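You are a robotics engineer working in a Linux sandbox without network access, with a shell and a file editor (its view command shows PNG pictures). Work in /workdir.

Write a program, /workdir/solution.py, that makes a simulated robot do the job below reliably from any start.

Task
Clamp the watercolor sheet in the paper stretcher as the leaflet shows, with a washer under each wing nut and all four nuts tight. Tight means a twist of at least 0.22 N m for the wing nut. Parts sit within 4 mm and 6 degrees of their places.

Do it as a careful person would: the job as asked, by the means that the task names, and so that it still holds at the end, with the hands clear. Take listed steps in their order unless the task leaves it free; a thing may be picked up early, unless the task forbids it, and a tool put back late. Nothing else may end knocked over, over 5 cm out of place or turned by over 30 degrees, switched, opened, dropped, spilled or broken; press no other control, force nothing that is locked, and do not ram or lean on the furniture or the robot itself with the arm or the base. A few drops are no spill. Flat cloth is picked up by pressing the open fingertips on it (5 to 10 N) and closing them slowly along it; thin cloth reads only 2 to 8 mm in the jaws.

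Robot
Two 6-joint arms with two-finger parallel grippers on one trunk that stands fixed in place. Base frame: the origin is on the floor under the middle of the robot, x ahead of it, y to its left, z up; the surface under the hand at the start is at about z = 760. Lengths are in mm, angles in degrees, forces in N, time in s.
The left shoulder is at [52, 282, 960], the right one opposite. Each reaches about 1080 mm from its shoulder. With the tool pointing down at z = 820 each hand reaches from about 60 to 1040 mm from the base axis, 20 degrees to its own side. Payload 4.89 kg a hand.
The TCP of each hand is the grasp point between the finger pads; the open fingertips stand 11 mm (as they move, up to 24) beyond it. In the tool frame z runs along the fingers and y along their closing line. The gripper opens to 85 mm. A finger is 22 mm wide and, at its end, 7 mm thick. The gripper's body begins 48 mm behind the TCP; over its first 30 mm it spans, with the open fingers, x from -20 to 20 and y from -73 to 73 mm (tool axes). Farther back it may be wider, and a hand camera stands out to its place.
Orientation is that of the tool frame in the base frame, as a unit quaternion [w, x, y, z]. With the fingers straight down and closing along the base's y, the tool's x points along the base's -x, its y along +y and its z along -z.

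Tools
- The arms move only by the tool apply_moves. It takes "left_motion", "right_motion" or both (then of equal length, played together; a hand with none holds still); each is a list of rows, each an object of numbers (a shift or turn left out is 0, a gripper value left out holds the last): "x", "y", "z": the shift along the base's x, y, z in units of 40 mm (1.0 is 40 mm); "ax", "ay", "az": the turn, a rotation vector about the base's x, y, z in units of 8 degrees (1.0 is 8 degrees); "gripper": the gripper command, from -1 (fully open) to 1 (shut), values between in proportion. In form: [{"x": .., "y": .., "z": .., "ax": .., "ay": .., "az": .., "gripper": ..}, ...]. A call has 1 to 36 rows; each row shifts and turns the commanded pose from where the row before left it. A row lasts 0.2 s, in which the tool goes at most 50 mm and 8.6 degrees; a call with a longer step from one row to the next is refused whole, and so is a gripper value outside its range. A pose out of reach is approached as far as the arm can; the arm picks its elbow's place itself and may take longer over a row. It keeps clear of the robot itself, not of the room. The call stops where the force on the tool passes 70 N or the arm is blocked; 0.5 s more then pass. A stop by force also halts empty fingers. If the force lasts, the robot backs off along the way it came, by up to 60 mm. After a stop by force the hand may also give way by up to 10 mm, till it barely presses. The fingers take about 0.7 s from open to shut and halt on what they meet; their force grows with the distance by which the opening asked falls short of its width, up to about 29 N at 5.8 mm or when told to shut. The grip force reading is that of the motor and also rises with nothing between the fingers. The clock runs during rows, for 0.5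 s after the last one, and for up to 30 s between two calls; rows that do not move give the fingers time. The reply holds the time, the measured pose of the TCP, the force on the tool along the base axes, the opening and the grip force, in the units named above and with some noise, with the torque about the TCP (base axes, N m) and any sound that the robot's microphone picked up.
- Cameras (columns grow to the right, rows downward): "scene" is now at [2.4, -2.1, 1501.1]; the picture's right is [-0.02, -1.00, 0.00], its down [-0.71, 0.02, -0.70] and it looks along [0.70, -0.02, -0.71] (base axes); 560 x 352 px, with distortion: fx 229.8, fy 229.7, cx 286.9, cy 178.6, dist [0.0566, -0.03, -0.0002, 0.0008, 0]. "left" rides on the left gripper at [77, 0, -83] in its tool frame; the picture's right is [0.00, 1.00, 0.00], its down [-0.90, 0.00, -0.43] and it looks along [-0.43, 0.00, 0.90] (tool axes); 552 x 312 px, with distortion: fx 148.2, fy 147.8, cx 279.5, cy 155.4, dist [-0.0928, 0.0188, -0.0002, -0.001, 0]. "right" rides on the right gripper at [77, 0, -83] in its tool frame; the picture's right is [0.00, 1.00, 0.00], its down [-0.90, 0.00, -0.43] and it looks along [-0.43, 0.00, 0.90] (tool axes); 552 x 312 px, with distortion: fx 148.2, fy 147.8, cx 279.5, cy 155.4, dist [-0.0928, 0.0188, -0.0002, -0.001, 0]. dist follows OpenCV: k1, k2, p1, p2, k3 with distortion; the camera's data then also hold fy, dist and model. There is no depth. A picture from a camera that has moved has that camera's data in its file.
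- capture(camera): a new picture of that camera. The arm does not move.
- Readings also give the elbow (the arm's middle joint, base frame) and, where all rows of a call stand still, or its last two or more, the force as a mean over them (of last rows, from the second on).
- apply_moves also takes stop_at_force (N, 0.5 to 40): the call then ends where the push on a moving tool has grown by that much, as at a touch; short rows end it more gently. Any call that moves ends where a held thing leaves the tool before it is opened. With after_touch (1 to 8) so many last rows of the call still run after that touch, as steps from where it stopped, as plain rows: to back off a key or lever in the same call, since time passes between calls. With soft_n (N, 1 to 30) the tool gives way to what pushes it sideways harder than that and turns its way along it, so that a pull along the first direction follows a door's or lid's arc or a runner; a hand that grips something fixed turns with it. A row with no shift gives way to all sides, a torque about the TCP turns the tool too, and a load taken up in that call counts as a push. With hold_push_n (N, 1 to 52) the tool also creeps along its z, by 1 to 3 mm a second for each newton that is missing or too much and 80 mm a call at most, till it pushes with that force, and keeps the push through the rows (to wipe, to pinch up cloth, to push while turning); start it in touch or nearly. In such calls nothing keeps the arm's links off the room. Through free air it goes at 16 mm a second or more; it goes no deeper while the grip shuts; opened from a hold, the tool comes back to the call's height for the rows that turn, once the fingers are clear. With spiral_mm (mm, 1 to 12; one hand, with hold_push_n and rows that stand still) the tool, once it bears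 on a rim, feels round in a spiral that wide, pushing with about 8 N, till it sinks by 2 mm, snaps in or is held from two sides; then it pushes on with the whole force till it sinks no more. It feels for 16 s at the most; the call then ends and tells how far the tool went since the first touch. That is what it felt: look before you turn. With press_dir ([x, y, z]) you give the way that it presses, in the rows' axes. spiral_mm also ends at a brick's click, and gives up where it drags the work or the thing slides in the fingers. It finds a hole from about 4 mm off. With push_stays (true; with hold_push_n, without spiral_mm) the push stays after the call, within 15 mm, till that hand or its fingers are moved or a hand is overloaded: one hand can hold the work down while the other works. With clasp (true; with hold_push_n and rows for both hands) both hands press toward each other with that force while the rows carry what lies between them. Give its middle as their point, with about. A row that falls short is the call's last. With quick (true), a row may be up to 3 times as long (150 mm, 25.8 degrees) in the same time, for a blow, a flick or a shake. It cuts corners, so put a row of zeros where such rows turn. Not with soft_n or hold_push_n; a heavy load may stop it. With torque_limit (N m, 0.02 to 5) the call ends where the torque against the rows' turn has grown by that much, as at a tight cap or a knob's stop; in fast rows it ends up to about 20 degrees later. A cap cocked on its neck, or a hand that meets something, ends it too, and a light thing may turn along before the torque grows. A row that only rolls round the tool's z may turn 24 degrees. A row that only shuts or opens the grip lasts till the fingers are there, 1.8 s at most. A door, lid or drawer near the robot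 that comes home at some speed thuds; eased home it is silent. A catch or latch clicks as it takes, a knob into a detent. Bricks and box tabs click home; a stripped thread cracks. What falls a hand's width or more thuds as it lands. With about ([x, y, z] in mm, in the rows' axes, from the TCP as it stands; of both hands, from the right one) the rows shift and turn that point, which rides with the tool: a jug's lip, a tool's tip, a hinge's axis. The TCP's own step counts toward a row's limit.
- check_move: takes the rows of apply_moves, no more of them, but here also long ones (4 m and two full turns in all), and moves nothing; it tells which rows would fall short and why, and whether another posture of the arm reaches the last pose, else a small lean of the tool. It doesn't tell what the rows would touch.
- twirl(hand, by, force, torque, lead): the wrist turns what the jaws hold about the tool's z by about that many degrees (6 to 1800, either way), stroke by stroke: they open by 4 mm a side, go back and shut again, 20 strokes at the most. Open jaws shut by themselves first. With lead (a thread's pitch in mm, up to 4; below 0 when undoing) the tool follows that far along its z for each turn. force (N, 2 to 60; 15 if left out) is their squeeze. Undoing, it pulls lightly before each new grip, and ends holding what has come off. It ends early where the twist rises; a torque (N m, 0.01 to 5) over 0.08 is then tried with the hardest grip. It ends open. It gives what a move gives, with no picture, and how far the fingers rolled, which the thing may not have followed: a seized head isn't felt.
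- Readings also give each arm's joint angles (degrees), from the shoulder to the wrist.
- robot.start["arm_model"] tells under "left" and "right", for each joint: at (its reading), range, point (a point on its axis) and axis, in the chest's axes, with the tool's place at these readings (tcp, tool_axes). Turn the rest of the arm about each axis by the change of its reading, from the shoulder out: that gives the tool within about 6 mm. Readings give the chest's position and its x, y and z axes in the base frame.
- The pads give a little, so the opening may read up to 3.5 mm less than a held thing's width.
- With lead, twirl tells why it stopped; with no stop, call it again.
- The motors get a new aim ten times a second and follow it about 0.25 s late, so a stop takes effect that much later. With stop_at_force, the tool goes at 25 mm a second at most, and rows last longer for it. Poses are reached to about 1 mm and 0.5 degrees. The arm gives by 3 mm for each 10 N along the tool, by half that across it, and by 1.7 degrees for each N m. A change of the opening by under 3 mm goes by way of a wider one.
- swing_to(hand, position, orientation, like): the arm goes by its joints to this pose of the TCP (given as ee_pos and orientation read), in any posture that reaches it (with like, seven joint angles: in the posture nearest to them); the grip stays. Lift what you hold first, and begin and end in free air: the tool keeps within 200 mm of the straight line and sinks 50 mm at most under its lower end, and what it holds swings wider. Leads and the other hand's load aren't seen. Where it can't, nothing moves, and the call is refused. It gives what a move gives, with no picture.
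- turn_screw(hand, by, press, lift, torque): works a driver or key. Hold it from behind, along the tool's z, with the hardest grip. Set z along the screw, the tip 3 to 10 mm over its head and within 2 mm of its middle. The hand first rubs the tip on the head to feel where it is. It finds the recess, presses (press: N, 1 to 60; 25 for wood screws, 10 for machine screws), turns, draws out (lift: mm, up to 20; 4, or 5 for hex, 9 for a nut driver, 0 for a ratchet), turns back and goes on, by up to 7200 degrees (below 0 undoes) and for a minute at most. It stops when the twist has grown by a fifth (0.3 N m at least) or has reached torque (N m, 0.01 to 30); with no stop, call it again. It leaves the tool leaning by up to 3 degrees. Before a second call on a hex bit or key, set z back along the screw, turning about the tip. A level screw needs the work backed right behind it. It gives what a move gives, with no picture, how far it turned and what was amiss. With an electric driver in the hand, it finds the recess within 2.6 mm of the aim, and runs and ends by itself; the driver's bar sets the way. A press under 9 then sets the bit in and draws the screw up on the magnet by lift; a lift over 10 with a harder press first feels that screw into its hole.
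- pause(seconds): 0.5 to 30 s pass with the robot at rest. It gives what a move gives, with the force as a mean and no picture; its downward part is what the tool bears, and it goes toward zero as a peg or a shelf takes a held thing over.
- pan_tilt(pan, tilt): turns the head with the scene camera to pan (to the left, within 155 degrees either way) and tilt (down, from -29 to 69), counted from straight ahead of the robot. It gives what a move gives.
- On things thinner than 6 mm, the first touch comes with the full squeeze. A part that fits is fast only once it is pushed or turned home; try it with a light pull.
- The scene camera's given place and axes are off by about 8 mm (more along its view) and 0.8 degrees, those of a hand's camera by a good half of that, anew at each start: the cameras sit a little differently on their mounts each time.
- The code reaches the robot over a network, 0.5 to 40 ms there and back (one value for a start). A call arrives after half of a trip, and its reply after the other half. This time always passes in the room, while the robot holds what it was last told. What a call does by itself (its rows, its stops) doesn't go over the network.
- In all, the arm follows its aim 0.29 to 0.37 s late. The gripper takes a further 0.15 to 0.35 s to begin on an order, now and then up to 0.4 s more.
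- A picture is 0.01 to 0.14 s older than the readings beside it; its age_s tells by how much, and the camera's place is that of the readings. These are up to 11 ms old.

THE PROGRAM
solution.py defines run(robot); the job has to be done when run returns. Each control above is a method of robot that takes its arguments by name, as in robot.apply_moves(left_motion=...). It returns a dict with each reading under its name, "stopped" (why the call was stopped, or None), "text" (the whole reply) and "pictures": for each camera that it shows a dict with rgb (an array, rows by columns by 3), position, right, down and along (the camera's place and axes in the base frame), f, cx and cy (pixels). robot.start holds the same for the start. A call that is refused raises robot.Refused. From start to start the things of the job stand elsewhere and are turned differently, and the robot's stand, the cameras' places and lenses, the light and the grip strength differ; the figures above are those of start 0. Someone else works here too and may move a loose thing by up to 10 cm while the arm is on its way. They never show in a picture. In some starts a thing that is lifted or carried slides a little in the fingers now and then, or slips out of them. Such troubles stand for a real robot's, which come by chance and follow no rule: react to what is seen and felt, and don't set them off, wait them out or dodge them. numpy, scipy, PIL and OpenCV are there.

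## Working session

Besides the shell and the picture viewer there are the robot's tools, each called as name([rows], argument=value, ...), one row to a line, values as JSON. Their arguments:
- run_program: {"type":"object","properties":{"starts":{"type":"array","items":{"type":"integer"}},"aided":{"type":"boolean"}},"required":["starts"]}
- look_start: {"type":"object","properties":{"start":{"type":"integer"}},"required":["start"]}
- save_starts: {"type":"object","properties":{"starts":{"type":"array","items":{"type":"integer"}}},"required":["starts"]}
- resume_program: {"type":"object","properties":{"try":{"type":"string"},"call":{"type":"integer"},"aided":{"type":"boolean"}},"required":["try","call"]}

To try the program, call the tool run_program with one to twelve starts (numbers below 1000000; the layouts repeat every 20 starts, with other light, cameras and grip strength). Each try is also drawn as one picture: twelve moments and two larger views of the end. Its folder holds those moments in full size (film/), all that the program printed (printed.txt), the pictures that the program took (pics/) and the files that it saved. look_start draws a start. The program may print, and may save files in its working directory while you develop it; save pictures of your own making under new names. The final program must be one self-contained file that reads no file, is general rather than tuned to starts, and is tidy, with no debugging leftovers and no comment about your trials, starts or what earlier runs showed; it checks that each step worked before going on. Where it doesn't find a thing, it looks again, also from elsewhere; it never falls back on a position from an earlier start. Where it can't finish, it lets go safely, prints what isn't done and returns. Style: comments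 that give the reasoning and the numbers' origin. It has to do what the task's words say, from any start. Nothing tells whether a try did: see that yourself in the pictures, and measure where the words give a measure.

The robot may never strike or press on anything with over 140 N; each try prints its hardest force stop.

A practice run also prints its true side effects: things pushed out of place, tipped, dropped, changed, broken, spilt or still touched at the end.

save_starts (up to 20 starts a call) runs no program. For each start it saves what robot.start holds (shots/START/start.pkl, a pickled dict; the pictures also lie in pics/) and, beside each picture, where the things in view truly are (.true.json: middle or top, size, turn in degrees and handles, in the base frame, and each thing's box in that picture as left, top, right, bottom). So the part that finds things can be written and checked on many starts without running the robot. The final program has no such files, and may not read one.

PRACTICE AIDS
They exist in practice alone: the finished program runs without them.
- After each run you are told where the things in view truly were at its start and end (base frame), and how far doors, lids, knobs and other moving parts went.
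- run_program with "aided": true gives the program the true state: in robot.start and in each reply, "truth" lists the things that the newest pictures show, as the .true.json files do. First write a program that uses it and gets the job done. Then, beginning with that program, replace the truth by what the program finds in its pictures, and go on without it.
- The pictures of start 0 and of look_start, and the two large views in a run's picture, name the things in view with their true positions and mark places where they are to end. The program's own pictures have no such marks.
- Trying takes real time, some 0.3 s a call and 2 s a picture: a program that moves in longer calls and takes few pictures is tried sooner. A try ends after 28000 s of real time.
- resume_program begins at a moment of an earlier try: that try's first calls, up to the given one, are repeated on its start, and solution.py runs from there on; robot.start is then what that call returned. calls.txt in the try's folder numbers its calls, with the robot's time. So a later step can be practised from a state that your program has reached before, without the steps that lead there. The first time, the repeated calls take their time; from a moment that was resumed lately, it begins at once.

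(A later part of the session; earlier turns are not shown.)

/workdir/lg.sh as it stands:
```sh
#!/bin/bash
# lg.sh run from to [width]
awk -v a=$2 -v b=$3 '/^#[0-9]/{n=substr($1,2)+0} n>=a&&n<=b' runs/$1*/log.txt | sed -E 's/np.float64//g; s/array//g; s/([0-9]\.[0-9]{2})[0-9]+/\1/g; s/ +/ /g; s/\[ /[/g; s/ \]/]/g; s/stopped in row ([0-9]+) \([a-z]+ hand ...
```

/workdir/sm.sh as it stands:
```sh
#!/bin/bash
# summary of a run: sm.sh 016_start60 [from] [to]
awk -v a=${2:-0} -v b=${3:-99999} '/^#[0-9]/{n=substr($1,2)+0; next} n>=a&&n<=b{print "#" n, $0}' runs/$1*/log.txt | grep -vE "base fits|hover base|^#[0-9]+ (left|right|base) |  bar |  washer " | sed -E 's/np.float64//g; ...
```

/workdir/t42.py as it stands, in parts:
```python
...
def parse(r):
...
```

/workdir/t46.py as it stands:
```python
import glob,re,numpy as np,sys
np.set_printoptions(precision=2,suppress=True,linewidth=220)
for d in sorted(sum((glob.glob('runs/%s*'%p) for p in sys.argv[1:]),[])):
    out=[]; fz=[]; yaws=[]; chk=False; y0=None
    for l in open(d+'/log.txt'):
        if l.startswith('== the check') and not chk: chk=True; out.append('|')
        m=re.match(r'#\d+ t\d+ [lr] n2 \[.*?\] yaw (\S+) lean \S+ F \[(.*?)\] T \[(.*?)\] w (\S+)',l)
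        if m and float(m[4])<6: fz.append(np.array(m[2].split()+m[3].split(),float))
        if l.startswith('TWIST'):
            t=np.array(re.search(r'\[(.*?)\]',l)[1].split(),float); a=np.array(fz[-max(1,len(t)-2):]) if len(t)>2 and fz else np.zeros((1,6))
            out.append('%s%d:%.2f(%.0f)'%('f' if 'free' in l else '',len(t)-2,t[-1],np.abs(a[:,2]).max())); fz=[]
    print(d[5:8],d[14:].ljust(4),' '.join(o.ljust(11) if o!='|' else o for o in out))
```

run_program(starts=[281,282,283,284,285,286,287,288,291,294,296,297])

```text
start 281: the program ran to its end; ended at 1291 s after 787 calls; force stops 0; side effects: none; picture: runs/030_start281/film.png
truly, at the start (base frame, mm): paper stretcher middle [755.0, 50.0, 784.0], turned -90.0 degrees; watercolor sheet middle [766.0, 354.0, 785.0], turned -93.0 degrees; short lap bar middle [611.0, -127.0, 777.0], turned -88.0 degrees; long lap bar middle [752.0, -219.0, 783.0], turned -93.0 degrees; short lap bar middle [691.0, -176.0, 783.0], turned -93.0 degrees; long lap bar middle [809.0, -222.0, 783.0], turned -93.0 degrees; nylon washer middle [649.0, 450.0, 777.0], turned -93.0 degrees; nylon washer middle [647.0, 390.0, 777.0], turned -93.0 degrees; nylon washer middle [644.0, 330.0, 777.0], turned -93.0 degrees; nylon washer middle [641.0, 270.0, 777.0], turned -93.0 degrees; wing nut middle [629.0, -230.0, 778.0], turned -168.0 degrees; wing nut middle [608.0, -430.0, 770.0], turned 136.0 degrees; wing nut middle [659.0, -414.0, 770.0], turned -33.0 degrees; wing nut middle [736.0, -368.0, 778.0], turned 97.0 degrees; stretcher bar board middle [722.0, -233.0, 768.0], turned -93.0 degrees; paper rest board middle [730.0, 356.0, 772.0], turned -93.0 degrees
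truly, at the end (base frame, mm): paper stretcher middle [753.0, 50.0, 784.0], turned -90.0 degrees; watercolor sheet middle [752.0, 51.0, 781.0], turned -90.0 degrees; short lap bar middle [752.0, -42.0, 788.0], turned 0.0 degrees; long lap bar middle [814.0, 51.0, 788.0], turned -90.0 degrees; short lap bar middle [752.0, 143.0, 788.0], turned -180.0 degrees; long lap bar middle [691.0, 51.0, 788.0], turned -90.0 degrees; nylon washer middle [692.0, 143.0, 798.0], turned -93.0 degrees; nylon washer middle [814.0, -41.0, 798.0], turned -92.0 degrees; nylon washer middle [814.0, 142.0, 798.0], turned -92.0 degrees; nylon washer middle [692.0, -42.0, 798.0], turned -95.0 degrees; wing nut middle [814.0, -41.0, 810.0], turned -123.0 degrees; wing nut middle [814.0, 143.0, 810.0], turned -121.0 degrees; wing nut middle [692.0, -42.0, 810.0], turned 93.0 degrees; wing nut middle [692.0, 142.0, 810.0], turned -109.0 degrees; stretcher bar board middle [722.0, -233.0, 768.0], turned -93.0 degrees; empty half pan middle [945.0, -435.0, 767.0], turned -108.0 degrees
truly, parts that move: watercolour set lid turns from 0 (shut) to 184 (open) degrees: -0 at the start, -0 to -0 on the way, -0 at the end
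#201 SETBACK the right hand cannot reach [816.  78. 828.]
#786 Done: the sheet is clamped and all four wing nuts are tight.

start 282: the program ran to its end; ended at 1149 s after 690 calls; force stops 0; side effects: none; picture: runs/030_start282/film.png
truly, at the start (base frame, mm): paper stretcher middle [698.0, 114.0, 784.0], turned -91.0 degrees; watercolor sheet middle [714.0, 400.0, 785.0], turned -90.0 degrees; short lap bar middle [565.0, -192.0, 780.0], turned 75.0 degrees; long lap bar middle [708.0, -185.0, 783.0], turned -90.0 degrees; short lap bar middle [645.0, -145.0, 783.0], turned -90.0 degrees; long lap bar middle [780.0, -305.0, 778.0], turned -88.0 degrees; nylon washer middle [593.0, 490.0, 777.0], turned -90.0 degrees; nylon washer middle [593.0, 430.0, 777.0], turned -90.0 degrees; nylon washer middle [593.0, 370.0, 777.0], turned -90.0 degrees; nylon washer middle [593.0, 310.0, 777.0], turned -90.0 degrees; wing nut middle [660.0, -279.0, 778.0], turned -173.0 degrees; wing nut middle [556.0, -385.0, 770.0], turned 23.0 degrees; wing nut middle [594.0, -31.0, 770.0], turned -180.0 degrees; wing nut middle [570.0, -351.0, 770.0], turned 177.0 degrees; stretcher bar board middle [678.0, -200.0, 768.0], turned -90.0 degrees; paper rest board middle [678.0, 400.0, 772.0], turned -90.0 degrees
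truly, at the end (base frame, mm): paper stretcher middle [696.0, 114.0, 784.0], turned -91.0 degrees; watercolor sheet middle [696.0, 114.0, 781.0], turned -91.0 degrees; short lap bar middle [698.0, 206.0, 788.0], turned -1.0 degrees; long lap bar middle [757.0, 112.0, 788.0], turned -91.0 degrees; short lap bar middle [695.0, 21.0, 788.0], turned 179.0 degrees; long lap bar middle [634.0, 114.0, 788.0], turned -91.0 degrees; nylon washer middle [636.0, 207.0, 798.0], turned -90.0 degrees; nylon washer middle [756.0, 20.0, 798.0], turned -91.0 degrees; nylon washer middle [633.0, 24.0, 798.0], turned -92.0 degrees; nylon washer middle [759.0, 205.0, 798.0], turned -93.0 degrees; wing nut middle [755.0, 20.0, 810.0], turned -115.0 degrees; wing nut middle [637.0, 207.0, 810.0], turned 72.0 degrees; wing nut middle [633.0, 23.0, 810.0], turned -82.0 degrees; wing nut middle [759.0, 204.0, 810.0], turned -116.0 degrees; stretcher bar board middle [678.0, -200.0, 768.0], turned -90.0 degrees; empty half pan middle [895.0, -385.0, 767.0], turned -108.0 degrees
truly, parts that move: watercolour set lid turns from 0 (shut) to 184 (open) degrees: -0 at the start, -0 to -0 on the way, -0 at the end
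#689 Done: the sheet is clamped and all four wing nuts are tight.

start 283: the program ran to its end; ended at 1365 s after 811 calls; force stops 0; side effects: none; picture: runs/030_start283/film.png
truly, at the start (base frame, mm): paper stretcher middle [688.0, 48.0, 784.0], turned -91.0 degrees; watercolor sheet middle [722.0, 331.0, 785.0], turned -91.0 degrees; short lap bar middle [604.0, -172.0, 783.0], turned -104.0 degrees; long lap bar middle [708.0, -235.0, 783.0], turned -90.0 degrees; short lap bar middle [688.0, -424.0, 767.0], turned -177.0 degrees; long lap bar middle [765.0, -235.0, 783.0], turned -90.0 degrees; nylon washer middle [603.0, 424.0, 777.0], turned -91.0 degrees; nylon washer middle [602.0, 364.0, 777.0], turned -91.0 degrees; nylon washer middle [600.0, 304.0, 777.0], turned -91.0 degrees; nylon washer middle [598.0, 244.0, 777.0], turned -91.0 degrees; wing nut middle [740.0, -386.0, 778.0], turned -9.0 degrees; wing nut middle [531.0, -217.0, 770.0], turned -71.0 degrees; wing nut middle [553.0, -448.0, 770.0], turned 16.0 degrees; wing nut middle [601.0, -339.0, 778.0], turned 45.0 degrees; stretcher bar board middle [678.0, -250.0, 768.0], turned -90.0 degrees; paper rest board middle [685.0, 332.0, 772.0], turned -91.0 degrees
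truly, at the end (base frame, mm): paper stretcher middle [676.0, 37.0, 784.0], turned -89.0 degrees; watercolor sheet middle [675.0, 36.0, 781.0], turned -90.0 degrees; short lap bar middle [674.0, 130.0, 788.0], turned -179.0 degrees; long lap bar middle [614.0, 36.0, 788.0], turned -89.0 degrees; short lap bar middle [678.0, -55.0, 788.0], turned -179.0 degrees; long lap bar middle [737.0, 38.0, 788.0], turned -89.0 degrees; nylon washer middle [613.0, 128.0, 797.0], turned -82.0 degrees; nylon washer middle [738.0, -54.0, 798.0], turned -89.0 degrees; nylon washer middle [735.0, 130.0, 798.0], turned -85.0 degrees; nylon washer middle [616.0, -55.0, 798.0], turned -91.0 degrees; wing nut middle [738.0, -54.0, 810.0], turned 57.0 degrees; wing nut middle [616.0, -56.0, 810.0], turned 97.0 degrees; wing nut middle [735.0, 130.0, 810.0], turned 99.0 degrees; wing nut middle [613.0, 128.0, 810.0], turned 66.0 degrees; stretcher bar board middle [678.0, -250.0, 768.0], turned -90.0 degrees; paper rest board middle [684.0, 334.0, 772.0], turned -92.0 degrees
truly, parts that move: watercolour set lid turns from 0 (shut) to 184 (open) degrees: -0 at the start, -0 to -0 on the way, -0 at the end
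#158 SETBACK the short bar does not go down its stud
#543 SETBACK the right hand was stopped: stopped in row 10 (right hand): the held thing left the tool; the commande
#810 Done: the sheet is clamped and all four wing nuts are tight.

start 284: the program ran to its end; ended at 1273 s after 750 calls; force stops 0; side effects: none; picture: runs/030_start284/film.png
truly, at the start (base frame, mm): paper stretcher middle [638.0, 49.0, 784.0], turned -91.0 degrees; watercolor sheet middle [666.0, 332.0, 785.0], turned -87.0 degrees; short lap bar middle [500.0, -283.0, 773.0], turned -83.0 degrees; long lap bar middle [658.0, -235.0, 783.0], turned -90.0 degrees; short lap bar middle [595.0, -195.0, 783.0], turned -90.0 degrees; long lap bar middle [731.0, -330.0, 780.0], turned -78.0 degrees; nylon washer middle [541.0, 416.0, 777.0], turned -87.0 degrees; nylon washer middle [544.0, 356.0, 777.0], turned -87.0 degrees; nylon washer middle [547.0, 296.0, 777.0], turned -87.0 degrees; nylon washer middle [550.0, 236.0, 777.0], turned -87.0 degrees; wing nut middle [579.0, -363.0, 778.0], turned 140.0 degrees; wing nut middle [485.0, -170.0, 770.0], turned -93.0 degrees; wing nut middle [626.0, -453.0, 770.0], turned -83.0 degrees; wing nut middle [530.0, -400.0, 770.0], turned 171.0 degrees; paper rest board middle [630.0, 330.0, 772.0], turned -87.0 degrees; stretcher bar board middle [628.0, -250.0, 768.0], turned -90.0 degrees
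truly, at the end (base frame, mm): paper stretcher middle [636.0, 44.0, 784.0], turned -92.0 degrees; watercolor sheet middle [636.0, 45.0, 781.0], turned -92.0 degrees; short lap bar middle [640.0, 137.0, 788.0], turned -2.0 degrees; long lap bar middle [697.0, 42.0, 788.0], turned -92.0 degrees; short lap bar middle [632.0, -47.0, 788.0], turned 178.0 degrees; long lap bar middle [575.0, 47.0, 788.0], turned -92.0 degrees; nylon washer middle [579.0, 139.0, 798.0], turned -88.0 degrees; nylon washer middle [694.0, -50.0, 798.0], turned -88.0 degrees; nylon washer middle [701.0, 133.0, 798.0], turned -89.0 degrees; nylon washer middle [572.0, -46.0, 798.0], turned -88.0 degrees; wing nut middle [579.0, 138.0, 810.0], turned -107.0 degrees; wing nut middle [694.0, -50.0, 810.0], turned -146.0 degrees; wing nut middle [701.0, 134.0, 810.0], turned 103.0 degrees; wing nut middle [572.0, -45.0, 810.0], turned -86.0 degrees; stretcher bar board middle [628.0, -250.0, 768.0], turned -90.0 degrees; paper rest board middle [630.0, 330.0, 772.0], turned -87.0 degrees
truly, parts that move: watercolour set lid turns from 0 (shut) to 184 (open) degrees: -0 at the start, -0 to -0 on the way, -0 at the end
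#226 SETBACK the long bar does not go down its stud
#749 Done: the sheet is clamped and all four wing nuts are tight.

start 285: the program ran to its end; ended at 1254 s after 739 calls; force stops 0; side effects: none; picture: runs/030_start285/film.png
truly, at the start (base frame, mm): paper stretcher middle [699.0, 87.0, 784.0], turned -91.0 degrees; watercolor sheet middle [715.0, 394.0, 785.0], turned -92.0 degrees; short lap bar middle [549.0, -112.0, 772.0], turned -93.0 degrees; long lap bar middle [708.0, -185.0, 783.0], turned -90.0 degrees; short lap bar middle [652.0, -241.0, 781.0], turned -75.0 degrees; long lap bar middle [765.0, -185.0, 783.0], turned -90.0 degrees; nylon washer middle [596.0, 488.0, 777.0], turned -92.0 degrees; nylon washer middle [594.0, 428.0, 777.0], turned -92.0 degrees; nylon washer middle [593.0, 368.0, 777.0], turned -92.0 degrees; nylon washer middle [591.0, 308.0, 777.0], turned -92.0 degrees; wing nut middle [692.0, -391.0, 770.0], turned 149.0 degrees; wing nut middle [572.0, 49.0, 770.0], turned -64.0 degrees; wing nut middle [578.0, -387.0, 770.0], turned 9.0 degrees; wing nut middle [742.0, -336.0, 778.0], turned 32.0 degrees; stretcher bar board middle [678.0, -200.0, 768.0], turned -90.0 degrees; paper rest board middle [679.0, 395.0, 772.0], turned -92.0 degrees
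truly, at the end (base frame, mm): paper stretcher middle [698.0, 88.0, 784.0], turned -93.0 degrees; watercolor sheet middle [699.0, 89.0, 781.0], turned -93.0 degrees; short lap bar middle [694.0, -3.0, 788.0], turned 177.0 degrees; long lap bar middle [637.0, 92.0, 788.0], turned -93.0 degrees; short lap bar middle [703.0, 181.0, 788.0], turned -2.0 degrees; long lap bar middle [760.0, 85.0, 788.0], turned -93.0 degrees; nylon washer middle [755.0, -6.0, 798.0], turned -88.0 degrees; nylon washer middle [641.0, 183.0, 798.0], turned -98.0 degrees; nylon washer middle [763.0, 177.0, 798.0], turned -93.0 degrees; nylon washer middle [634.0, 0.0, 798.0], turned 166.0 degrees; wing nut middle [755.0, -6.0, 810.0], turned -124.0 degrees; wing nut middle [763.0, 178.0, 810.0], turned 60.0 degrees; wing nut middle [633.0, -1.0, 810.0], turned 89.0 degrees; wing nut middle [642.0, 183.0, 810.0], turned 74.0 degrees; stretcher bar board middle [678.0, -200.0, 768.0], turned -90.0 degrees; paper rest board middle [678.0, 396.0, 772.0], turned -92.0 degrees
truly, parts that move: watercolour set lid turns from 0 (shut) to 184 (open) degrees: -0 at the start, -0 to -0 on the way, -0 at the end
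#335 SETBACK the washer has slipped out of the fingers
#738 Done: the sheet is clamped and all four wing nuts are tight.

start 286: the program ran to its end; ended at 1253 s after 759 calls; force stops 0; side effects: none; picture: runs/030_start286/film.png
truly, at the start (base frame, mm): paper stretcher middle [687.0, 59.0, 784.0], turned -78.0 degrees; watercolor sheet middle [764.0, 350.0, 785.0], turned -90.0 degrees; short lap bar middle [638.0, -195.0, 783.0], turned -90.0 degrees; long lap bar middle [758.0, -235.0, 783.0], turned -90.0 degrees; short lap bar middle [695.0, -195.0, 783.0], turned -90.0 degrees; long lap bar middle [815.0, -235.0, 783.0], turned -90.0 degrees; nylon washer middle [643.0, 440.0, 777.0], turned -90.0 degrees; nylon washer middle [643.0, 380.0, 777.0], turned -90.0 degrees; nylon washer middle [643.0, 320.0, 777.0], turned -90.0 degrees; nylon washer middle [643.0, 260.0, 777.0], turned -90.0 degrees; wing nut middle [592.0, -179.0, 770.0], turned -155.0 degrees; wing nut middle [608.0, -412.0, 770.0], turned -5.0 degrees; wing nut middle [626.0, -457.0, 770.0], turned 149.0 degrees; wing nut middle [724.0, -490.0, 770.0], turned -40.0 degrees; paper rest board middle [728.0, 350.0, 772.0], turned -90.0 degrees; stretcher bar board middle [728.0, -250.0, 768.0], turned -90.0 degrees
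truly, at the end (base frame, mm): paper stretcher middle [687.0, 55.0, 784.0], turned -78.0 degrees; watercolor sheet middle [687.0, 55.0, 781.0], turned -78.0 degrees; short lap bar middle [667.0, 146.0, 788.0], turned 12.0 degrees; long lap bar middle [627.0, 42.0, 788.0], turned -78.0 degrees; short lap bar middle [706.0, -35.0, 788.0], turned -168.0 degrees; long lap bar middle [746.0, 68.0, 788.0], turned -78.0 degrees; nylon washer middle [766.0, -22.0, 798.0], turned -89.0 degrees; nylon washer middle [608.0, 132.0, 798.0], turned -90.0 degrees; nylon washer middle [728.0, 158.0, 798.0], turned -90.0 degrees; nylon washer middle [647.0, -48.0, 798.0], turned -91.0 degrees; wing nut middle [608.0, 132.0, 810.0], turned -103.0 degrees; wing nut middle [647.0, -48.0, 810.0], turned 87.0 degrees; wing nut middle [727.0, 158.0, 810.0], turned -99.0 degrees; wing nut middle [766.0, -22.0, 810.0], turned 49.0 degrees; stretcher bar board middle [728.0, -250.0, 768.0], turned -90.0 degrees; paper rest board middle [728.0, 350.0, 772.0], turned -90.0 degrees
truly, parts that move: watercolour set lid turns from 0 (shut) to 184 (open) degrees: -0 at the start, -0 to -0 on the way, -0 at the end
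#133 SETBACK the right hand was stopped: stopped in row 3 (right hand): the held thing left the tool; the commanded
#477 SETBACK the wing nut has slipped out of the fingers
#758 Done: the sheet is clamped and all four wing nuts are tight.

start 287: the program ran to its end; ended at 1267 s after 790 calls; force stops 0; side effects: none; picture: runs/030_start287/film.png
truly, at the start (base frame, mm): paper stretcher middle [605.0, -100.0, 784.0], turned -90.0 degrees; watercolor sheet middle [623.0, 194.0, 785.0], turned -91.0 degrees; short lap bar middle [487.0, -275.0, 778.0], turned -88.0 degrees; long lap bar middle [608.0, -385.0, 783.0], turned -90.0 degrees; short lap bar middle [545.0, -345.0, 783.0], turned -90.0 degrees; long lap bar middle [665.0, -385.0, 783.0], turned -90.0 degrees; nylon washer middle [503.0, 286.0, 777.0], turned -91.0 degrees; nylon washer middle [502.0, 227.0, 777.0], turned -91.0 degrees; nylon washer middle [501.0, 167.0, 777.0], turned -91.0 degrees; nylon washer middle [500.0, 107.0, 777.0], turned -91.0 degrees; wing nut middle [533.0, -447.0, 778.0], turned 14.0 degrees; wing nut middle [488.0, -649.0, 770.0], turned 26.0 degrees; wing nut middle [598.0, -535.0, 778.0], turned 171.0 degrees; wing nut middle [461.0, -576.0, 770.0], turned -23.0 degrees; paper rest board middle [586.0, 195.0, 772.0], turned -91.0 degrees; stretcher bar board middle [578.0, -400.0, 768.0], turned -90.0 degrees
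truly, at the end (base frame, mm): paper stretcher middle [600.0, -101.0, 784.0], turned -90.0 degrees; watercolor sheet middle [600.0, -102.0, 781.0], turned -90.0 degrees; short lap bar middle [599.0, -193.0, 788.0], turned 0.0 degrees; long lap bar middle [538.0, -100.0, 788.0], turned -90.0 degrees; short lap bar middle [599.0, -9.0, 788.0], turned -180.0 degrees; long lap bar middle [660.0, -101.0, 788.0], turned -90.0 degrees; nylon washer middle [660.0, -193.0, 798.0], turned -92.0 degrees; nylon washer middle [539.0, -9.0, 798.0], turned -92.0 degrees; nylon washer middle [538.0, -193.0, 798.0], turned -122.0 degrees; nylon washer middle [661.0, -9.0, 798.0], turned -88.0 degrees; wing nut middle [538.0, -193.0, 810.0], turned 75.0 degrees; wing nut middle [660.0, -193.0, 810.0], turned 41.0 degrees; wing nut middle [539.0, -9.0, 810.0], turned -118.0 degrees; wing nut middle [661.0, -9.0, 810.0], turned 94.0 degrees; stretcher bar board middle [578.0, -400.0, 768.0], turned -90.0 degrees; paper rest board middle [587.0, 195.0, 772.0], turned -91.0 degrees
truly, parts that move: watercolour set lid turns from 0 (shut) to 184 (open) degrees: -0 at the start, -0 to -0 on the way, -0 at the end
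#283 SETBACK the washer has slipped out of the fingers
#518 SETBACK the wing nut has slipped out of the fingers
#789 Done: the sheet is clamped and all four wing nuts are tight.

start 288: the program ran to its end; ended at 1232 s after 725 calls; force stops 0; side effects: none; picture: runs/030_start288/film.png
truly, at the start (base frame, mm): paper stretcher middle [675.0, -33.0, 784.0], turned -86.0 degrees; watercolor sheet middle [714.0, 250.0, 785.0], turned -90.0 degrees; short lap bar middle [627.0, -312.0, 783.0], turned 53.0 degrees; long lap bar middle [708.0, -335.0, 783.0], turned -90.0 degrees; short lap bar middle [605.0, -558.0, 767.0], turned -53.0 degrees; long lap bar middle [765.0, -335.0, 783.0], turned -90.0 degrees; nylon washer middle [593.0, 340.0, 777.0], turned -90.0 degrees; nylon washer middle [593.0, 280.0, 777.0], turned -90.0 degrees; nylon washer middle [593.0, 220.0, 777.0], turned -90.0 degrees; nylon washer middle [593.0, 160.0, 777.0], turned -90.0 degrees; wing nut middle [769.0, -463.0, 778.0], turned -6.0 degrees; wing nut middle [691.0, -488.0, 778.0], turned -106.0 degrees; wing nut middle [603.0, -441.0, 778.0], turned -96.0 degrees; wing nut middle [668.0, -192.0, 770.0], turned 15.0 degrees; stretcher bar board middle [678.0, -350.0, 768.0], turned -90.0 degrees; paper rest board middle [678.0, 250.0, 772.0], turned -90.0 degrees
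truly, at the end (base frame, mm): paper stretcher middle [672.0, -31.0, 784.0], turned -87.0 degrees; watercolor sheet middle [674.0, -31.0, 781.0], turned -87.0 degrees; short lap bar middle [677.0, -124.0, 788.0], turned 3.0 degrees; long lap bar middle [611.0, -36.0, 788.0], turned -87.0 degrees; short lap bar middle [668.0, 61.0, 788.0], turned 3.0 degrees; long lap bar middle [733.0, -28.0, 788.0], turned -87.0 degrees; nylon washer middle [738.0, -120.0, 798.0], turned -89.0 degrees; nylon washer middle [606.0, 56.0, 798.0], turned -90.0 degrees; nylon washer middle [728.0, 64.0, 798.0], turned -81.0 degrees; nylon washer middle [617.0, -127.0, 798.0], turned -89.0 degrees; wing nut middle [606.0, 57.0, 810.0], turned 63.0 degrees; wing nut middle [728.0, 64.0, 810.0], turned -86.0 degrees; wing nut middle [739.0, -119.0, 810.0], turned -129.0 degrees; wing nut middle [617.0, -127.0, 810.0], turned 82.0 degrees; stretcher bar board middle [678.0, -350.0, 768.0], turned -90.0 degrees; paper rest board middle [678.0, 249.0, 772.0], turned -90.0 degrees
truly, parts that move: watercolour set lid turns from 0 (shut) to 184 (open) degrees: -0 at the start, -0 to -0 on the way, -0 at the end
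#724 Done: the sheet is clamped and all four wing nuts are tight.

start 291: the program ran to its end; ended at 1292 s after 791 calls; force stops 0; side effects: none; picture: runs/030_start291/film.png
truly, at the start (base frame, mm): paper stretcher middle [634.0, -26.0, 784.0], turned -90.0 degrees; watercolor sheet middle [664.0, 250.0, 785.0], turned -90.0 degrees; short lap bar middle [538.0, -295.0, 783.0], turned -90.0 degrees; long lap bar middle [658.0, -335.0, 783.0], turned -90.0 degrees; short lap bar middle [595.0, -295.0, 783.0], turned -90.0 degrees; long lap bar middle [735.0, -417.0, 780.0], turned -102.0 degrees; nylon washer middle [543.0, 340.0, 777.0], turned -90.0 degrees; nylon washer middle [543.0, 280.0, 777.0], turned -90.0 degrees; nylon washer middle [543.0, 220.0, 777.0], turned -90.0 degrees; nylon washer middle [543.0, 160.0, 777.0], turned -90.0 degrees; wing nut middle [726.0, -248.0, 778.0], turned -5.0 degrees; wing nut middle [600.0, -533.0, 770.0], turned 166.0 degrees; wing nut middle [621.0, -481.0, 778.0], turned 29.0 degrees; wing nut middle [662.0, -197.0, 770.0], turned -168.0 degrees; stretcher bar board middle [628.0, -350.0, 768.0], turned -90.0 degrees; paper rest board middle [628.0, 250.0, 772.0], turned -90.0 degrees
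truly, at the end (base frame, mm): paper stretcher middle [636.0, -20.0, 784.0], turned -90.0 degrees; watercolor sheet middle [637.0, -19.0, 781.0], turned -90.0 degrees; short lap bar middle [637.0, 72.0, 788.0], turned 0.0 degrees; long lap bar middle [574.0, -20.0, 788.0], turned -91.0 degrees; short lap bar middle [635.0, -112.0, 788.0], turned -1.0 degrees; long lap bar middle [697.0, -21.0, 788.0], turned -90.0 degrees; nylon washer middle [576.0, 72.0, 798.0], turned -91.0 degrees; nylon washer middle [696.0, -112.0, 798.0], turned -92.0 degrees; nylon washer middle [697.0, 71.0, 798.0], turned -91.0 degrees; nylon washer middle [574.0, -112.0, 798.0], turned -90.0 degrees; wing nut middle [575.0, 72.0, 810.0], turned 72.0 degrees; wing nut middle [574.0, -112.0, 810.0], turned -93.0 degrees; wing nut middle [696.0, -113.0, 810.0], turned 52.0 degrees; wing nut middle [697.0, 71.0, 810.0], turned -83.0 degrees; stretcher bar board middle [628.0, -350.0, 768.0], turned -90.0 degrees; paper rest board middle [628.0, 250.0, 772.0], turned -90.0 degrees
truly, parts that move: watercolour set lid turns from 0 (shut) to 184 (open) degrees: -0 at the start, -0 to -0 on the way, -0 at the end
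#660 SETBACK the right hand was stopped: stopped in row 16 (right hand): the held thing left the tool; the commande
#790 Done: the sheet is clamped and all four wing nuts are tight.

start 294: the program ran to its end; ended at 1322 s after 764 calls; force stops 0; side effects: none; picture: runs/030_start294/film.png
truly, at the start (base frame, mm): paper stretcher middle [750.0, 79.0, 784.0], turned -90.0 degrees; watercolor sheet middle [764.0, 400.0, 785.0], turned -92.0 degrees; short lap bar middle [598.0, -62.0, 771.0], turned 90.0 degrees; long lap bar middle [758.0, -185.0, 783.0], turned -90.0 degrees; short lap bar middle [681.0, -409.0, 767.0], turned -5.0 degrees; long lap bar middle [815.0, -185.0, 783.0], turned -90.0 degrees; nylon washer middle [646.0, 493.0, 777.0], turned -92.0 degrees; nylon washer middle [644.0, 433.0, 777.0], turned -92.0 degrees; nylon washer middle [642.0, 373.0, 777.0], turned -92.0 degrees; nylon washer middle [641.0, 313.0, 777.0], turned -92.0 degrees; wing nut middle [681.0, -231.0, 778.0], turned 135.0 degrees; wing nut middle [677.0, -324.0, 778.0], turned 123.0 degrees; wing nut middle [627.0, -367.0, 767.0], turned 6.0 degrees; wing nut middle [764.0, -319.0, 778.0], turned 7.0 degrees; stretcher bar board middle [728.0, -200.0, 768.0], turned -90.0 degrees; paper rest board middle [728.0, 401.0, 772.0], turned -92.0 degrees
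truly, at the end (base frame, mm): paper stretcher middle [748.0, 81.0, 784.0], turned -93.0 degrees; watercolor sheet middle [748.0, 82.0, 781.0], turned -93.0 degrees; short lap bar middle [752.0, 173.0, 788.0], turned 177.0 degrees; long lap bar middle [808.0, 78.0, 788.0], turned -93.0 degrees; short lap bar middle [743.0, -11.0, 788.0], turned -2.0 degrees; long lap bar middle [687.0, 84.0, 788.0], turned -93.0 degrees; nylon washer middle [691.0, 176.0, 798.0], turned -92.0 degrees; nylon washer middle [804.0, -14.0, 798.0], turned -93.0 degrees; nylon washer middle [813.0, 170.0, 798.0], turned -92.0 degrees; nylon washer middle [682.0, -7.0, 798.0], turned -94.0 degrees; wing nut middle [682.0, -8.0, 810.0], turned -85.0 degrees; wing nut middle [813.0, 170.0, 810.0], turned -122.0 degrees; wing nut middle [804.0, -13.0, 810.0], turned -130.0 degrees; wing nut middle [691.0, 176.0, 810.0], turned 68.0 degrees; stretcher bar board middle [728.0, -200.0, 768.0], turned -90.0 degrees; paper rest board middle [728.0, 403.0, 772.0], turned -92.0 degrees
truly, parts that move: watercolour set lid turns from 0 (shut) to 184 (open) degrees: -0 at the start, -0 to -0 on the way, -0 at the end
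#763 Done: the sheet is clamped and all four wing nuts are tight.

start 296: the program ran to its end; ended at 1280 s after 737 calls; force stops 0; side effects: none; picture: runs/030_start296/film.png
truly, at the start (base frame, mm): paper stretcher middle [688.0, 12.0, 784.0], turned -87.0 degrees; watercolor sheet middle [714.0, 300.0, 785.0], turned -90.0 degrees; short lap bar middle [551.0, -218.0, 772.0], turned 90.0 degrees; long lap bar middle [708.0, -285.0, 783.0], turned -90.0 degrees; short lap bar middle [640.0, -308.0, 783.0], turned 98.0 degrees; long lap bar middle [765.0, -285.0, 783.0], turned -90.0 degrees; nylon washer middle [593.0, 390.0, 777.0], turned -90.0 degrees; nylon washer middle [593.0, 330.0, 777.0], turned -90.0 degrees; nylon washer middle [593.0, 270.0, 777.0], turned -90.0 degrees; nylon washer middle [593.0, 210.0, 777.0], turned -90.0 degrees; wing nut middle [540.0, -382.0, 767.0], turned -80.0 degrees; wing nut middle [702.0, -457.0, 770.0], turned -64.0 degrees; wing nut middle [567.0, -428.0, 778.0], turned 16.0 degrees; wing nut middle [647.0, -496.0, 770.0], turned -167.0 degrees; stretcher bar board middle [678.0, -300.0, 768.0], turned -90.0 degrees; paper rest board middle [678.0, 300.0, 772.0], turned -90.0 degrees
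truly, at the end (base frame, mm): paper stretcher middle [687.0, 9.0, 784.0], turned -89.0 degrees; watercolor sheet middle [688.0, 8.0, 781.0], turned -89.0 degrees; short lap bar middle [689.0, -84.0, 788.0], turned -179.0 degrees; long lap bar middle [626.0, 7.0, 788.0], turned -89.0 degrees; short lap bar middle [686.0, 100.0, 788.0], turned -179.0 degrees; long lap bar middle [749.0, 9.0, 788.0], turned -89.0 degrees; nylon washer middle [750.0, -82.0, 798.0], turned -91.0 degrees; nylon washer middle [625.0, 99.0, 798.0], turned -90.0 degrees; nylon washer middle [747.0, 102.0, 798.0], turned -93.0 degrees; nylon washer middle [628.0, -84.0, 798.0], turned -89.0 degrees; wing nut middle [747.0, 102.0, 810.0], turned -84.0 degrees; wing nut middle [750.0, -82.0, 810.0], turned 55.0 degrees; wing nut middle [625.0, 100.0, 810.0], turned 64.0 degrees; wing nut middle [628.0, -84.0, 810.0], turned -90.0 degrees; stretcher bar board middle [678.0, -300.0, 768.0], turned -90.0 degrees; paper rest board middle [678.0, 300.0, 772.0], turned -90.0 degrees
truly, parts that move: watercolour set lid turns from 0 (shut) to 184 (open) degrees: -0 at the start, -0 to -0 on the way, -0 at the end
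#554 SETBACK the wing nut has slipped out of the fingers
#736 Done: the sheet is clamped and all four wing nuts are tight.

start 297: the program ran to its end; ended at 1372 s after 825 calls; force stops 0; side effects: none; picture: runs/030_start297/film.png
truly, at the start (base frame, mm): paper stretcher middle [698.0, 51.0, 784.0], turned -89.0 degrees; watercolor sheet middle [714.0, 350.0, 785.0], turned -90.0 degrees; short lap bar middle [549.0, -160.0, 772.0], turned -92.0 degrees; long lap bar middle [708.0, -235.0, 783.0], turned -90.0 degrees; short lap bar middle [645.0, -195.0, 783.0], turned -90.0 degrees; long lap bar middle [765.0, -235.0, 783.0], turned -90.0 degrees; nylon washer middle [593.0, 440.0, 777.0], turned -90.0 degrees; nylon washer middle [593.0, 380.0, 777.0], turned -90.0 degrees; nylon washer middle [593.0, 320.0, 777.0], turned -90.0 degrees; nylon washer middle [593.0, 260.0, 777.0], turned -90.0 degrees; wing nut middle [654.0, -464.0, 770.0], turned -93.0 degrees; wing nut middle [708.0, -461.0, 770.0], turned -26.0 degrees; wing nut middle [688.0, -370.0, 778.0], turned -20.0 degrees; wing nut middle [532.0, -296.0, 767.0], turned -85.0 degrees; paper rest board middle [678.0, 350.0, 772.0], turned -90.0 degrees; stretcher bar board middle [678.0, -250.0, 768.0], turned -90.0 degrees
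truly, at the end (base frame, mm): paper stretcher middle [694.0, 44.0, 784.0], turned -91.0 degrees; watercolor sheet middle [694.0, 45.0, 781.0], turned -92.0 degrees; short lap bar middle [691.0, -48.0, 788.0], turned 178.0 degrees; long lap bar middle [632.0, 46.0, 788.0], turned -91.0 degrees; short lap bar middle [697.0, 137.0, 788.0], turned 179.0 degrees; long lap bar middle [755.0, 43.0, 788.0], turned -92.0 degrees; nylon washer middle [635.0, 138.0, 798.0], turned -92.0 degrees; nylon washer middle [753.0, -49.0, 798.0], turned -95.0 degrees; nylon washer middle [757.0, 135.0, 798.0], turned -92.0 degrees; nylon washer middle [631.0, -47.0, 798.0], turned -91.0 degrees; wing nut middle [635.0, 138.0, 810.0], turned -107.0 degrees; wing nut middle [757.0, 135.0, 810.0], turned 95.0 degrees; wing nut middle [753.0, -49.0, 810.0], turned 52.0 degrees; wing nut middle [631.0, -46.0, 810.0], turned -91.0 degrees; stretcher bar board middle [678.0, -250.0, 768.0], turned -90.0 degrees; paper rest board middle [678.0, 350.0, 772.0], turned -90.0 degrees
truly, parts that move: watercolour set lid turns from 0 (shut) to 184 (open) degrees: -0 at the start, -0 to -0 on the way, -0 at the end
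#661 SETBACK the right hand was stopped: stopped in row 3 (right hand): the held thing left the tool; the commanded
#728 SETBACK the fingers did not get hold of the wing nut
#824 Done: the sheet is clamped and all four wing nuts are tight.
```

```bash
cd /workdir; python3 t46.py 030 | cut -c1-120; grep -c blocked runs/030*/log.txt | tr '\n' ' '; echo; ./lg.sh 030_start281 184 203 150; ./sm.sh 030_start283 100 185 130 | grep -v "base fits\|hover"; ./sm.sh 030_start284 160 260 130 | grep -v "base fits\|hover"
```

```text
030 281  7:0.40(1)   7:0.32(1)   7:0.40(1)   6:0.35(1)  
030 282  9:0.38(2)   8:0.34(1)   5:0.35(1)   6:0.32(1)  
030 283  10:0.39(1)  8:0.32(2)   8:0.36(1)   7:0.39(1)  
030 284  10:0.34(1)  10:0.40(1)  7:0.39(1)   6:0.33(1)  
030 285  9:0.32(1)   10:0.38(2)  7:0.37(6)   9:0.41(1)  
030 286  6:0.34(1)   11:0.44(1)  8:0.39(2)   9:0.40(2)  
030 287  9:0.35(4)   10:0.39(2)  7:0.33(2)   9:0.42(2)  
030 288  9:0.42(1)   8:0.33(1)   8:0.32(2)   8:0.36(1)  
030 291  9:0.36(1)   8:0.36(3)   7:0.35(1)   8:0.33(1)  
030 294  8:0.34(1)   10:0.41(2)  8:0.38(2)   6:0.37(1)  
030 296  10:0.37(1)  7:0.36(3)   8:0.38(1)   5:0.37(1)  
030 297  8:0.35(1)   9:0.37(2)   9:0.36(3)   6:0.40(1)  
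runs/030_start281/log.txt:0 runs/030_start282/log.txt:0 runs/030_start283/log.txt:0 runs/030_start284/log.txt:0 runs/030_start285/log.txt:0 runs/030_start286/log.txt:0 runs/030_start287/log.txt:0 runs/030_start288/log.txt:0 runs/030_start291/log.txt:0 runs/030_start294/log.txt:0 runs/030_start296/log.txt:0 runs/030_start297/log.txt:0 
#184 t291 r n6 [818.4 65.1 823.6] yaw 90.1 lean 0.7 F [-0.2 2.6 1.5] T [0.12 0.01 -0.01] w 26.3 {saf10} STOP4 touch
SEATED 14.95 [-0.2 2.6 1.5]
#185 t293 r n3 [817.7 66.3 824.1] yaw 90.0 lean 0.7 F [0.3 -0.9 1.8] T [0.03 0. -0.01] w 26.3 
#186 t294 r n6 [817.7 66.6 824.] yaw 90.1 lean 0.8 F [0.6 -0.6 0.1] T [0.03 -0.01 -0.01] w 26.3 {saf10} STOP4 touch
SEATED 15.35 [0.6 -0.6 0.1]
#187 t295 r n2 [816.7 66.5 827.2] yaw 90.1 lean 0.8 F [0. 1.1 -0.3] T [0.01 0.01 -0.03] w 26.3 
#188 t297 r n6 [816.9 66.6 827.6] yaw 90.1 lean 0.8 F [-0.4 -0.7 -0.1] T [-0.04 -0.01 -0.01] w 26.3 
#189 t299 r n7 [818.9 66.6 842.1] yaw 90.1 lean 0.8 F [-0.9 0.2 0.2] T [0.02 0.02 -0.02] w 26.3 
#190 t301 r n6 [818.9 66.6 842.] yaw 90.1 lean 0.8 F [-0.6 0. -0.5] T [0.03 -0.02 0.] w 26.3 
#191 t302 r n1 [818.4 66.8 867.2] yaw 90.2 lean 0.7 F [-0.3 0.2 -0.7] T [0.02 -0.03 0.03] w 26.3 
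#192 t305 r n12 [791.3 49.8 937.4] yaw 0.0 lean 0.4 F [-0.1 0.7 0.2] T [0.01 0.02 0.01] w 26.3 
#193 look right
 base fits [(([753.27, 48.6]), 90.01, (0.84)), (([753.26, 49.06]), 90.03, (0.77))]
#194 t308 r n13 [815.3 63.9 857.7] yaw 89.8 lean 0.4 F [0. 0.8 -0.3] T [-0.01 0.03 -0.02] w 26.3 
#195 look right
 held 0.76 [9.09 -0.05 2.19] [0.02 -11.08 -0.05]
 hover base 0.95 [0.06 0.49] -0.22
#196 t310 r n2 [814.2 72.8 840.4] yaw 90.1 lean 7.1 F [-0.6 1.2 -1.2] T [0.02 0.01 0.] w 26.3 {saf6} 
#197 t311 r n3 [813.1 72.4 835.8] yaw 90.1 lean 8.1 F [0.5 0.2 -0.5] T [0.02 -0.03 0.01] w 26.3 {saf6} 
#198 t312 r n3 [811.6 74.3 832.2] yaw 90.3 lean 9.1 F [0.9 -0.7 3.] T [0.17 -0.02 -0.05] w 26.3 {saf6} 
#199 t314 r n3 [810.4 72.9 828.3] yaw 90.2 lean 10.0 F [0. 0.8 1.6] T [0.17 -0.01 -0.03] w 26.3 {saf6} 
#200 t314 r n3 [810.4 72.8 828.2] yaw 90.2 lean 10.1 F [0.9 0.4 1.9] T [0.17 0. 0.04] w 26.3 {saf6} 
#201 t315 r n3 [809.9 73. 828.] yaw 90.1 lean 10.3 F [1.3 -1.2 2.9] T [0.18 -0.03 -0.05] w 26.3 {saf6} 
SETBACK the right hand cannot reach [816. 78. 828.]
#202 t316 r n1 [807.8 71.9 846.8] yaw 90.1 lean 10.5 F [-0.2 0.9 -1.1] T [0.01 0. -0.03] w 26.3 
#203 t319 r n8 [752.8 -218.4 827.5] yaw 87.7 lean 4.3 F [0.1 0.1 0.2] T [0. 0. -0.01] w 26.3 
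#101 held 0.6 [0.9 1.03 0.53] [0. -6.84 0.47]
#105 DEPTH short bar 5.48 off [0.26 0.35]
#107 SEATED 5.62 [0.4 -0.1 0.9]
#109 SEATED 5.72 [-0.3 1.8 0.1]
#111 SEATED 5.62 [-2.1 -0.4 1.3]
#113 SEATED 5.52 [0.7 0.1 0.]
#122 held 0.62 [-0.5 -0.21 0.3] [0.04 -4. -0.04]
#125 DEPTH short bar 5.96 off [0.21 -0.37]
#127 SEATED 4.64 [-0.3 2. 0.2]
#129 SEATED 4.84 [-0.9 0.2 1.1]
#131 SEATED 4.84 [0.4 2.9 0.6]
#133 SEATED 4.74 [1.2 0. 1.1]
#142 held 0.66 [0.62 0.07 0.5] [0.05 -5.39 -0.02]
#146 DEPTH short bar 5.92 off [-0.09 -0.09]
#148 SEATED 3.68 [0.1 0.2 -0.5]
#150 SEATED 4.28 [-0.1 1.2 1.2]
#152 SEATED 4.08 [-0.3 0.4 -0.1]
#154 SEATED 3.88 [0.2 1.1 0.8]
#158 SETBACK the short bar does not go down its stud
#166 CHECK short bar 0.03 [0.2 -1.51 0.] False
#174 locate short bar [686.38 -422.6 770.43] -> (([686.1 , -422.09, 766.27]), 2.9, 0.0)
#178 take short bar [-0.04 0.18 -0.52] 0.85
#161 take long bar [-0.7 -0.36 -0.9] 0.73
#171 held 0.76 [14.01 1.83 0.57] [0. -1.59 0.17]
#178 DEPTH long bar -3.98 off [-0.08 -0.45]
#179 SPIRAL 0.52 [-6.2 -7.92]
#188 held 0.79 [2.35 -0.23 0.56] [0.01 -1.96 -0.09]
#192 DEPTH long bar -2.99 off [-0.14 -0.4]
#193 SPIRAL 4.81 [-0.12 0.1]
#195 SEATED 14.29 [-0.3 -0.6 0.]
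#197 SEATED 14.39 [-0.5 0.2 0.2]
#199 SEATED 14.69 [-1.2 0.1 0.7]
#201 SEATED 14.59 [-0.4 -0.7 0.]
#210 held 0.77 [4.66 0.21 1.54] [0.01 -7.6 -0.01]
#214 DEPTH long bar 3.41 off [-0.26 0.44]
#216 SEATED 15.49 [0.7 -1.1 0.9]
#218 SEATED 15.79 [0.4 -0.4 0.5]
#220 SEATED 14.99 [-0.1 0.4 1.7]
#222 SEATED 15.69 [0.2 -0.8 1.4]
#226 SETBACK the long bar does not go down its stud
#234 CHECK long bar 0.1 [1.59 3.61 0.] False
#241 locate long bar [655.55 -254.03 800.32] -> (([655.58, -239.11, 782.33]), 88.6, 0.0)
#244 take long bar [-0.46 -0.03 -1.18] 0.66
#251 held 0.71 [-5.29 1.41 -0.89] [-0.02 -1.26 0.31]
#255 DEPTH long bar 0.5 off [0.33 -0.1]
#256 SPIRAL 14.9 [-0.56 -4.22]
#258 SEATED 2.0 [-4.9 -1.2 4.2]
#260 push [0.13 -6.5 -2.4] [-0.3 0.7 -0.9]
```

```bash
cd /workdir && cat build.sh && ./build.sh final && wc -l solution.py && python3 -c "import ast;ast.parse(open('solution.py').read())" && grep -n "open(\|pickle\|#D\|truth\|print(" solution.py
```

```text
#!/bin/bash
cd /workdir
if [ "$1" = final ]; then cat src/[a-z]_*.py | grep -v '#D$' > solution.py; else cat src/[a-z]_*.py hooks.py $@ > solution.py; fi
python3 -c "import ast;ast.parse(open('/workdir/solution.py').read())" && wc -l solution.py
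1946 solution.py
1946 solution.py
1940:        print("Done: the sheet is clamped and all four wing nuts are tight.")
1942:        print(f"Not done: {doing} and what follows ({reason}).")
```

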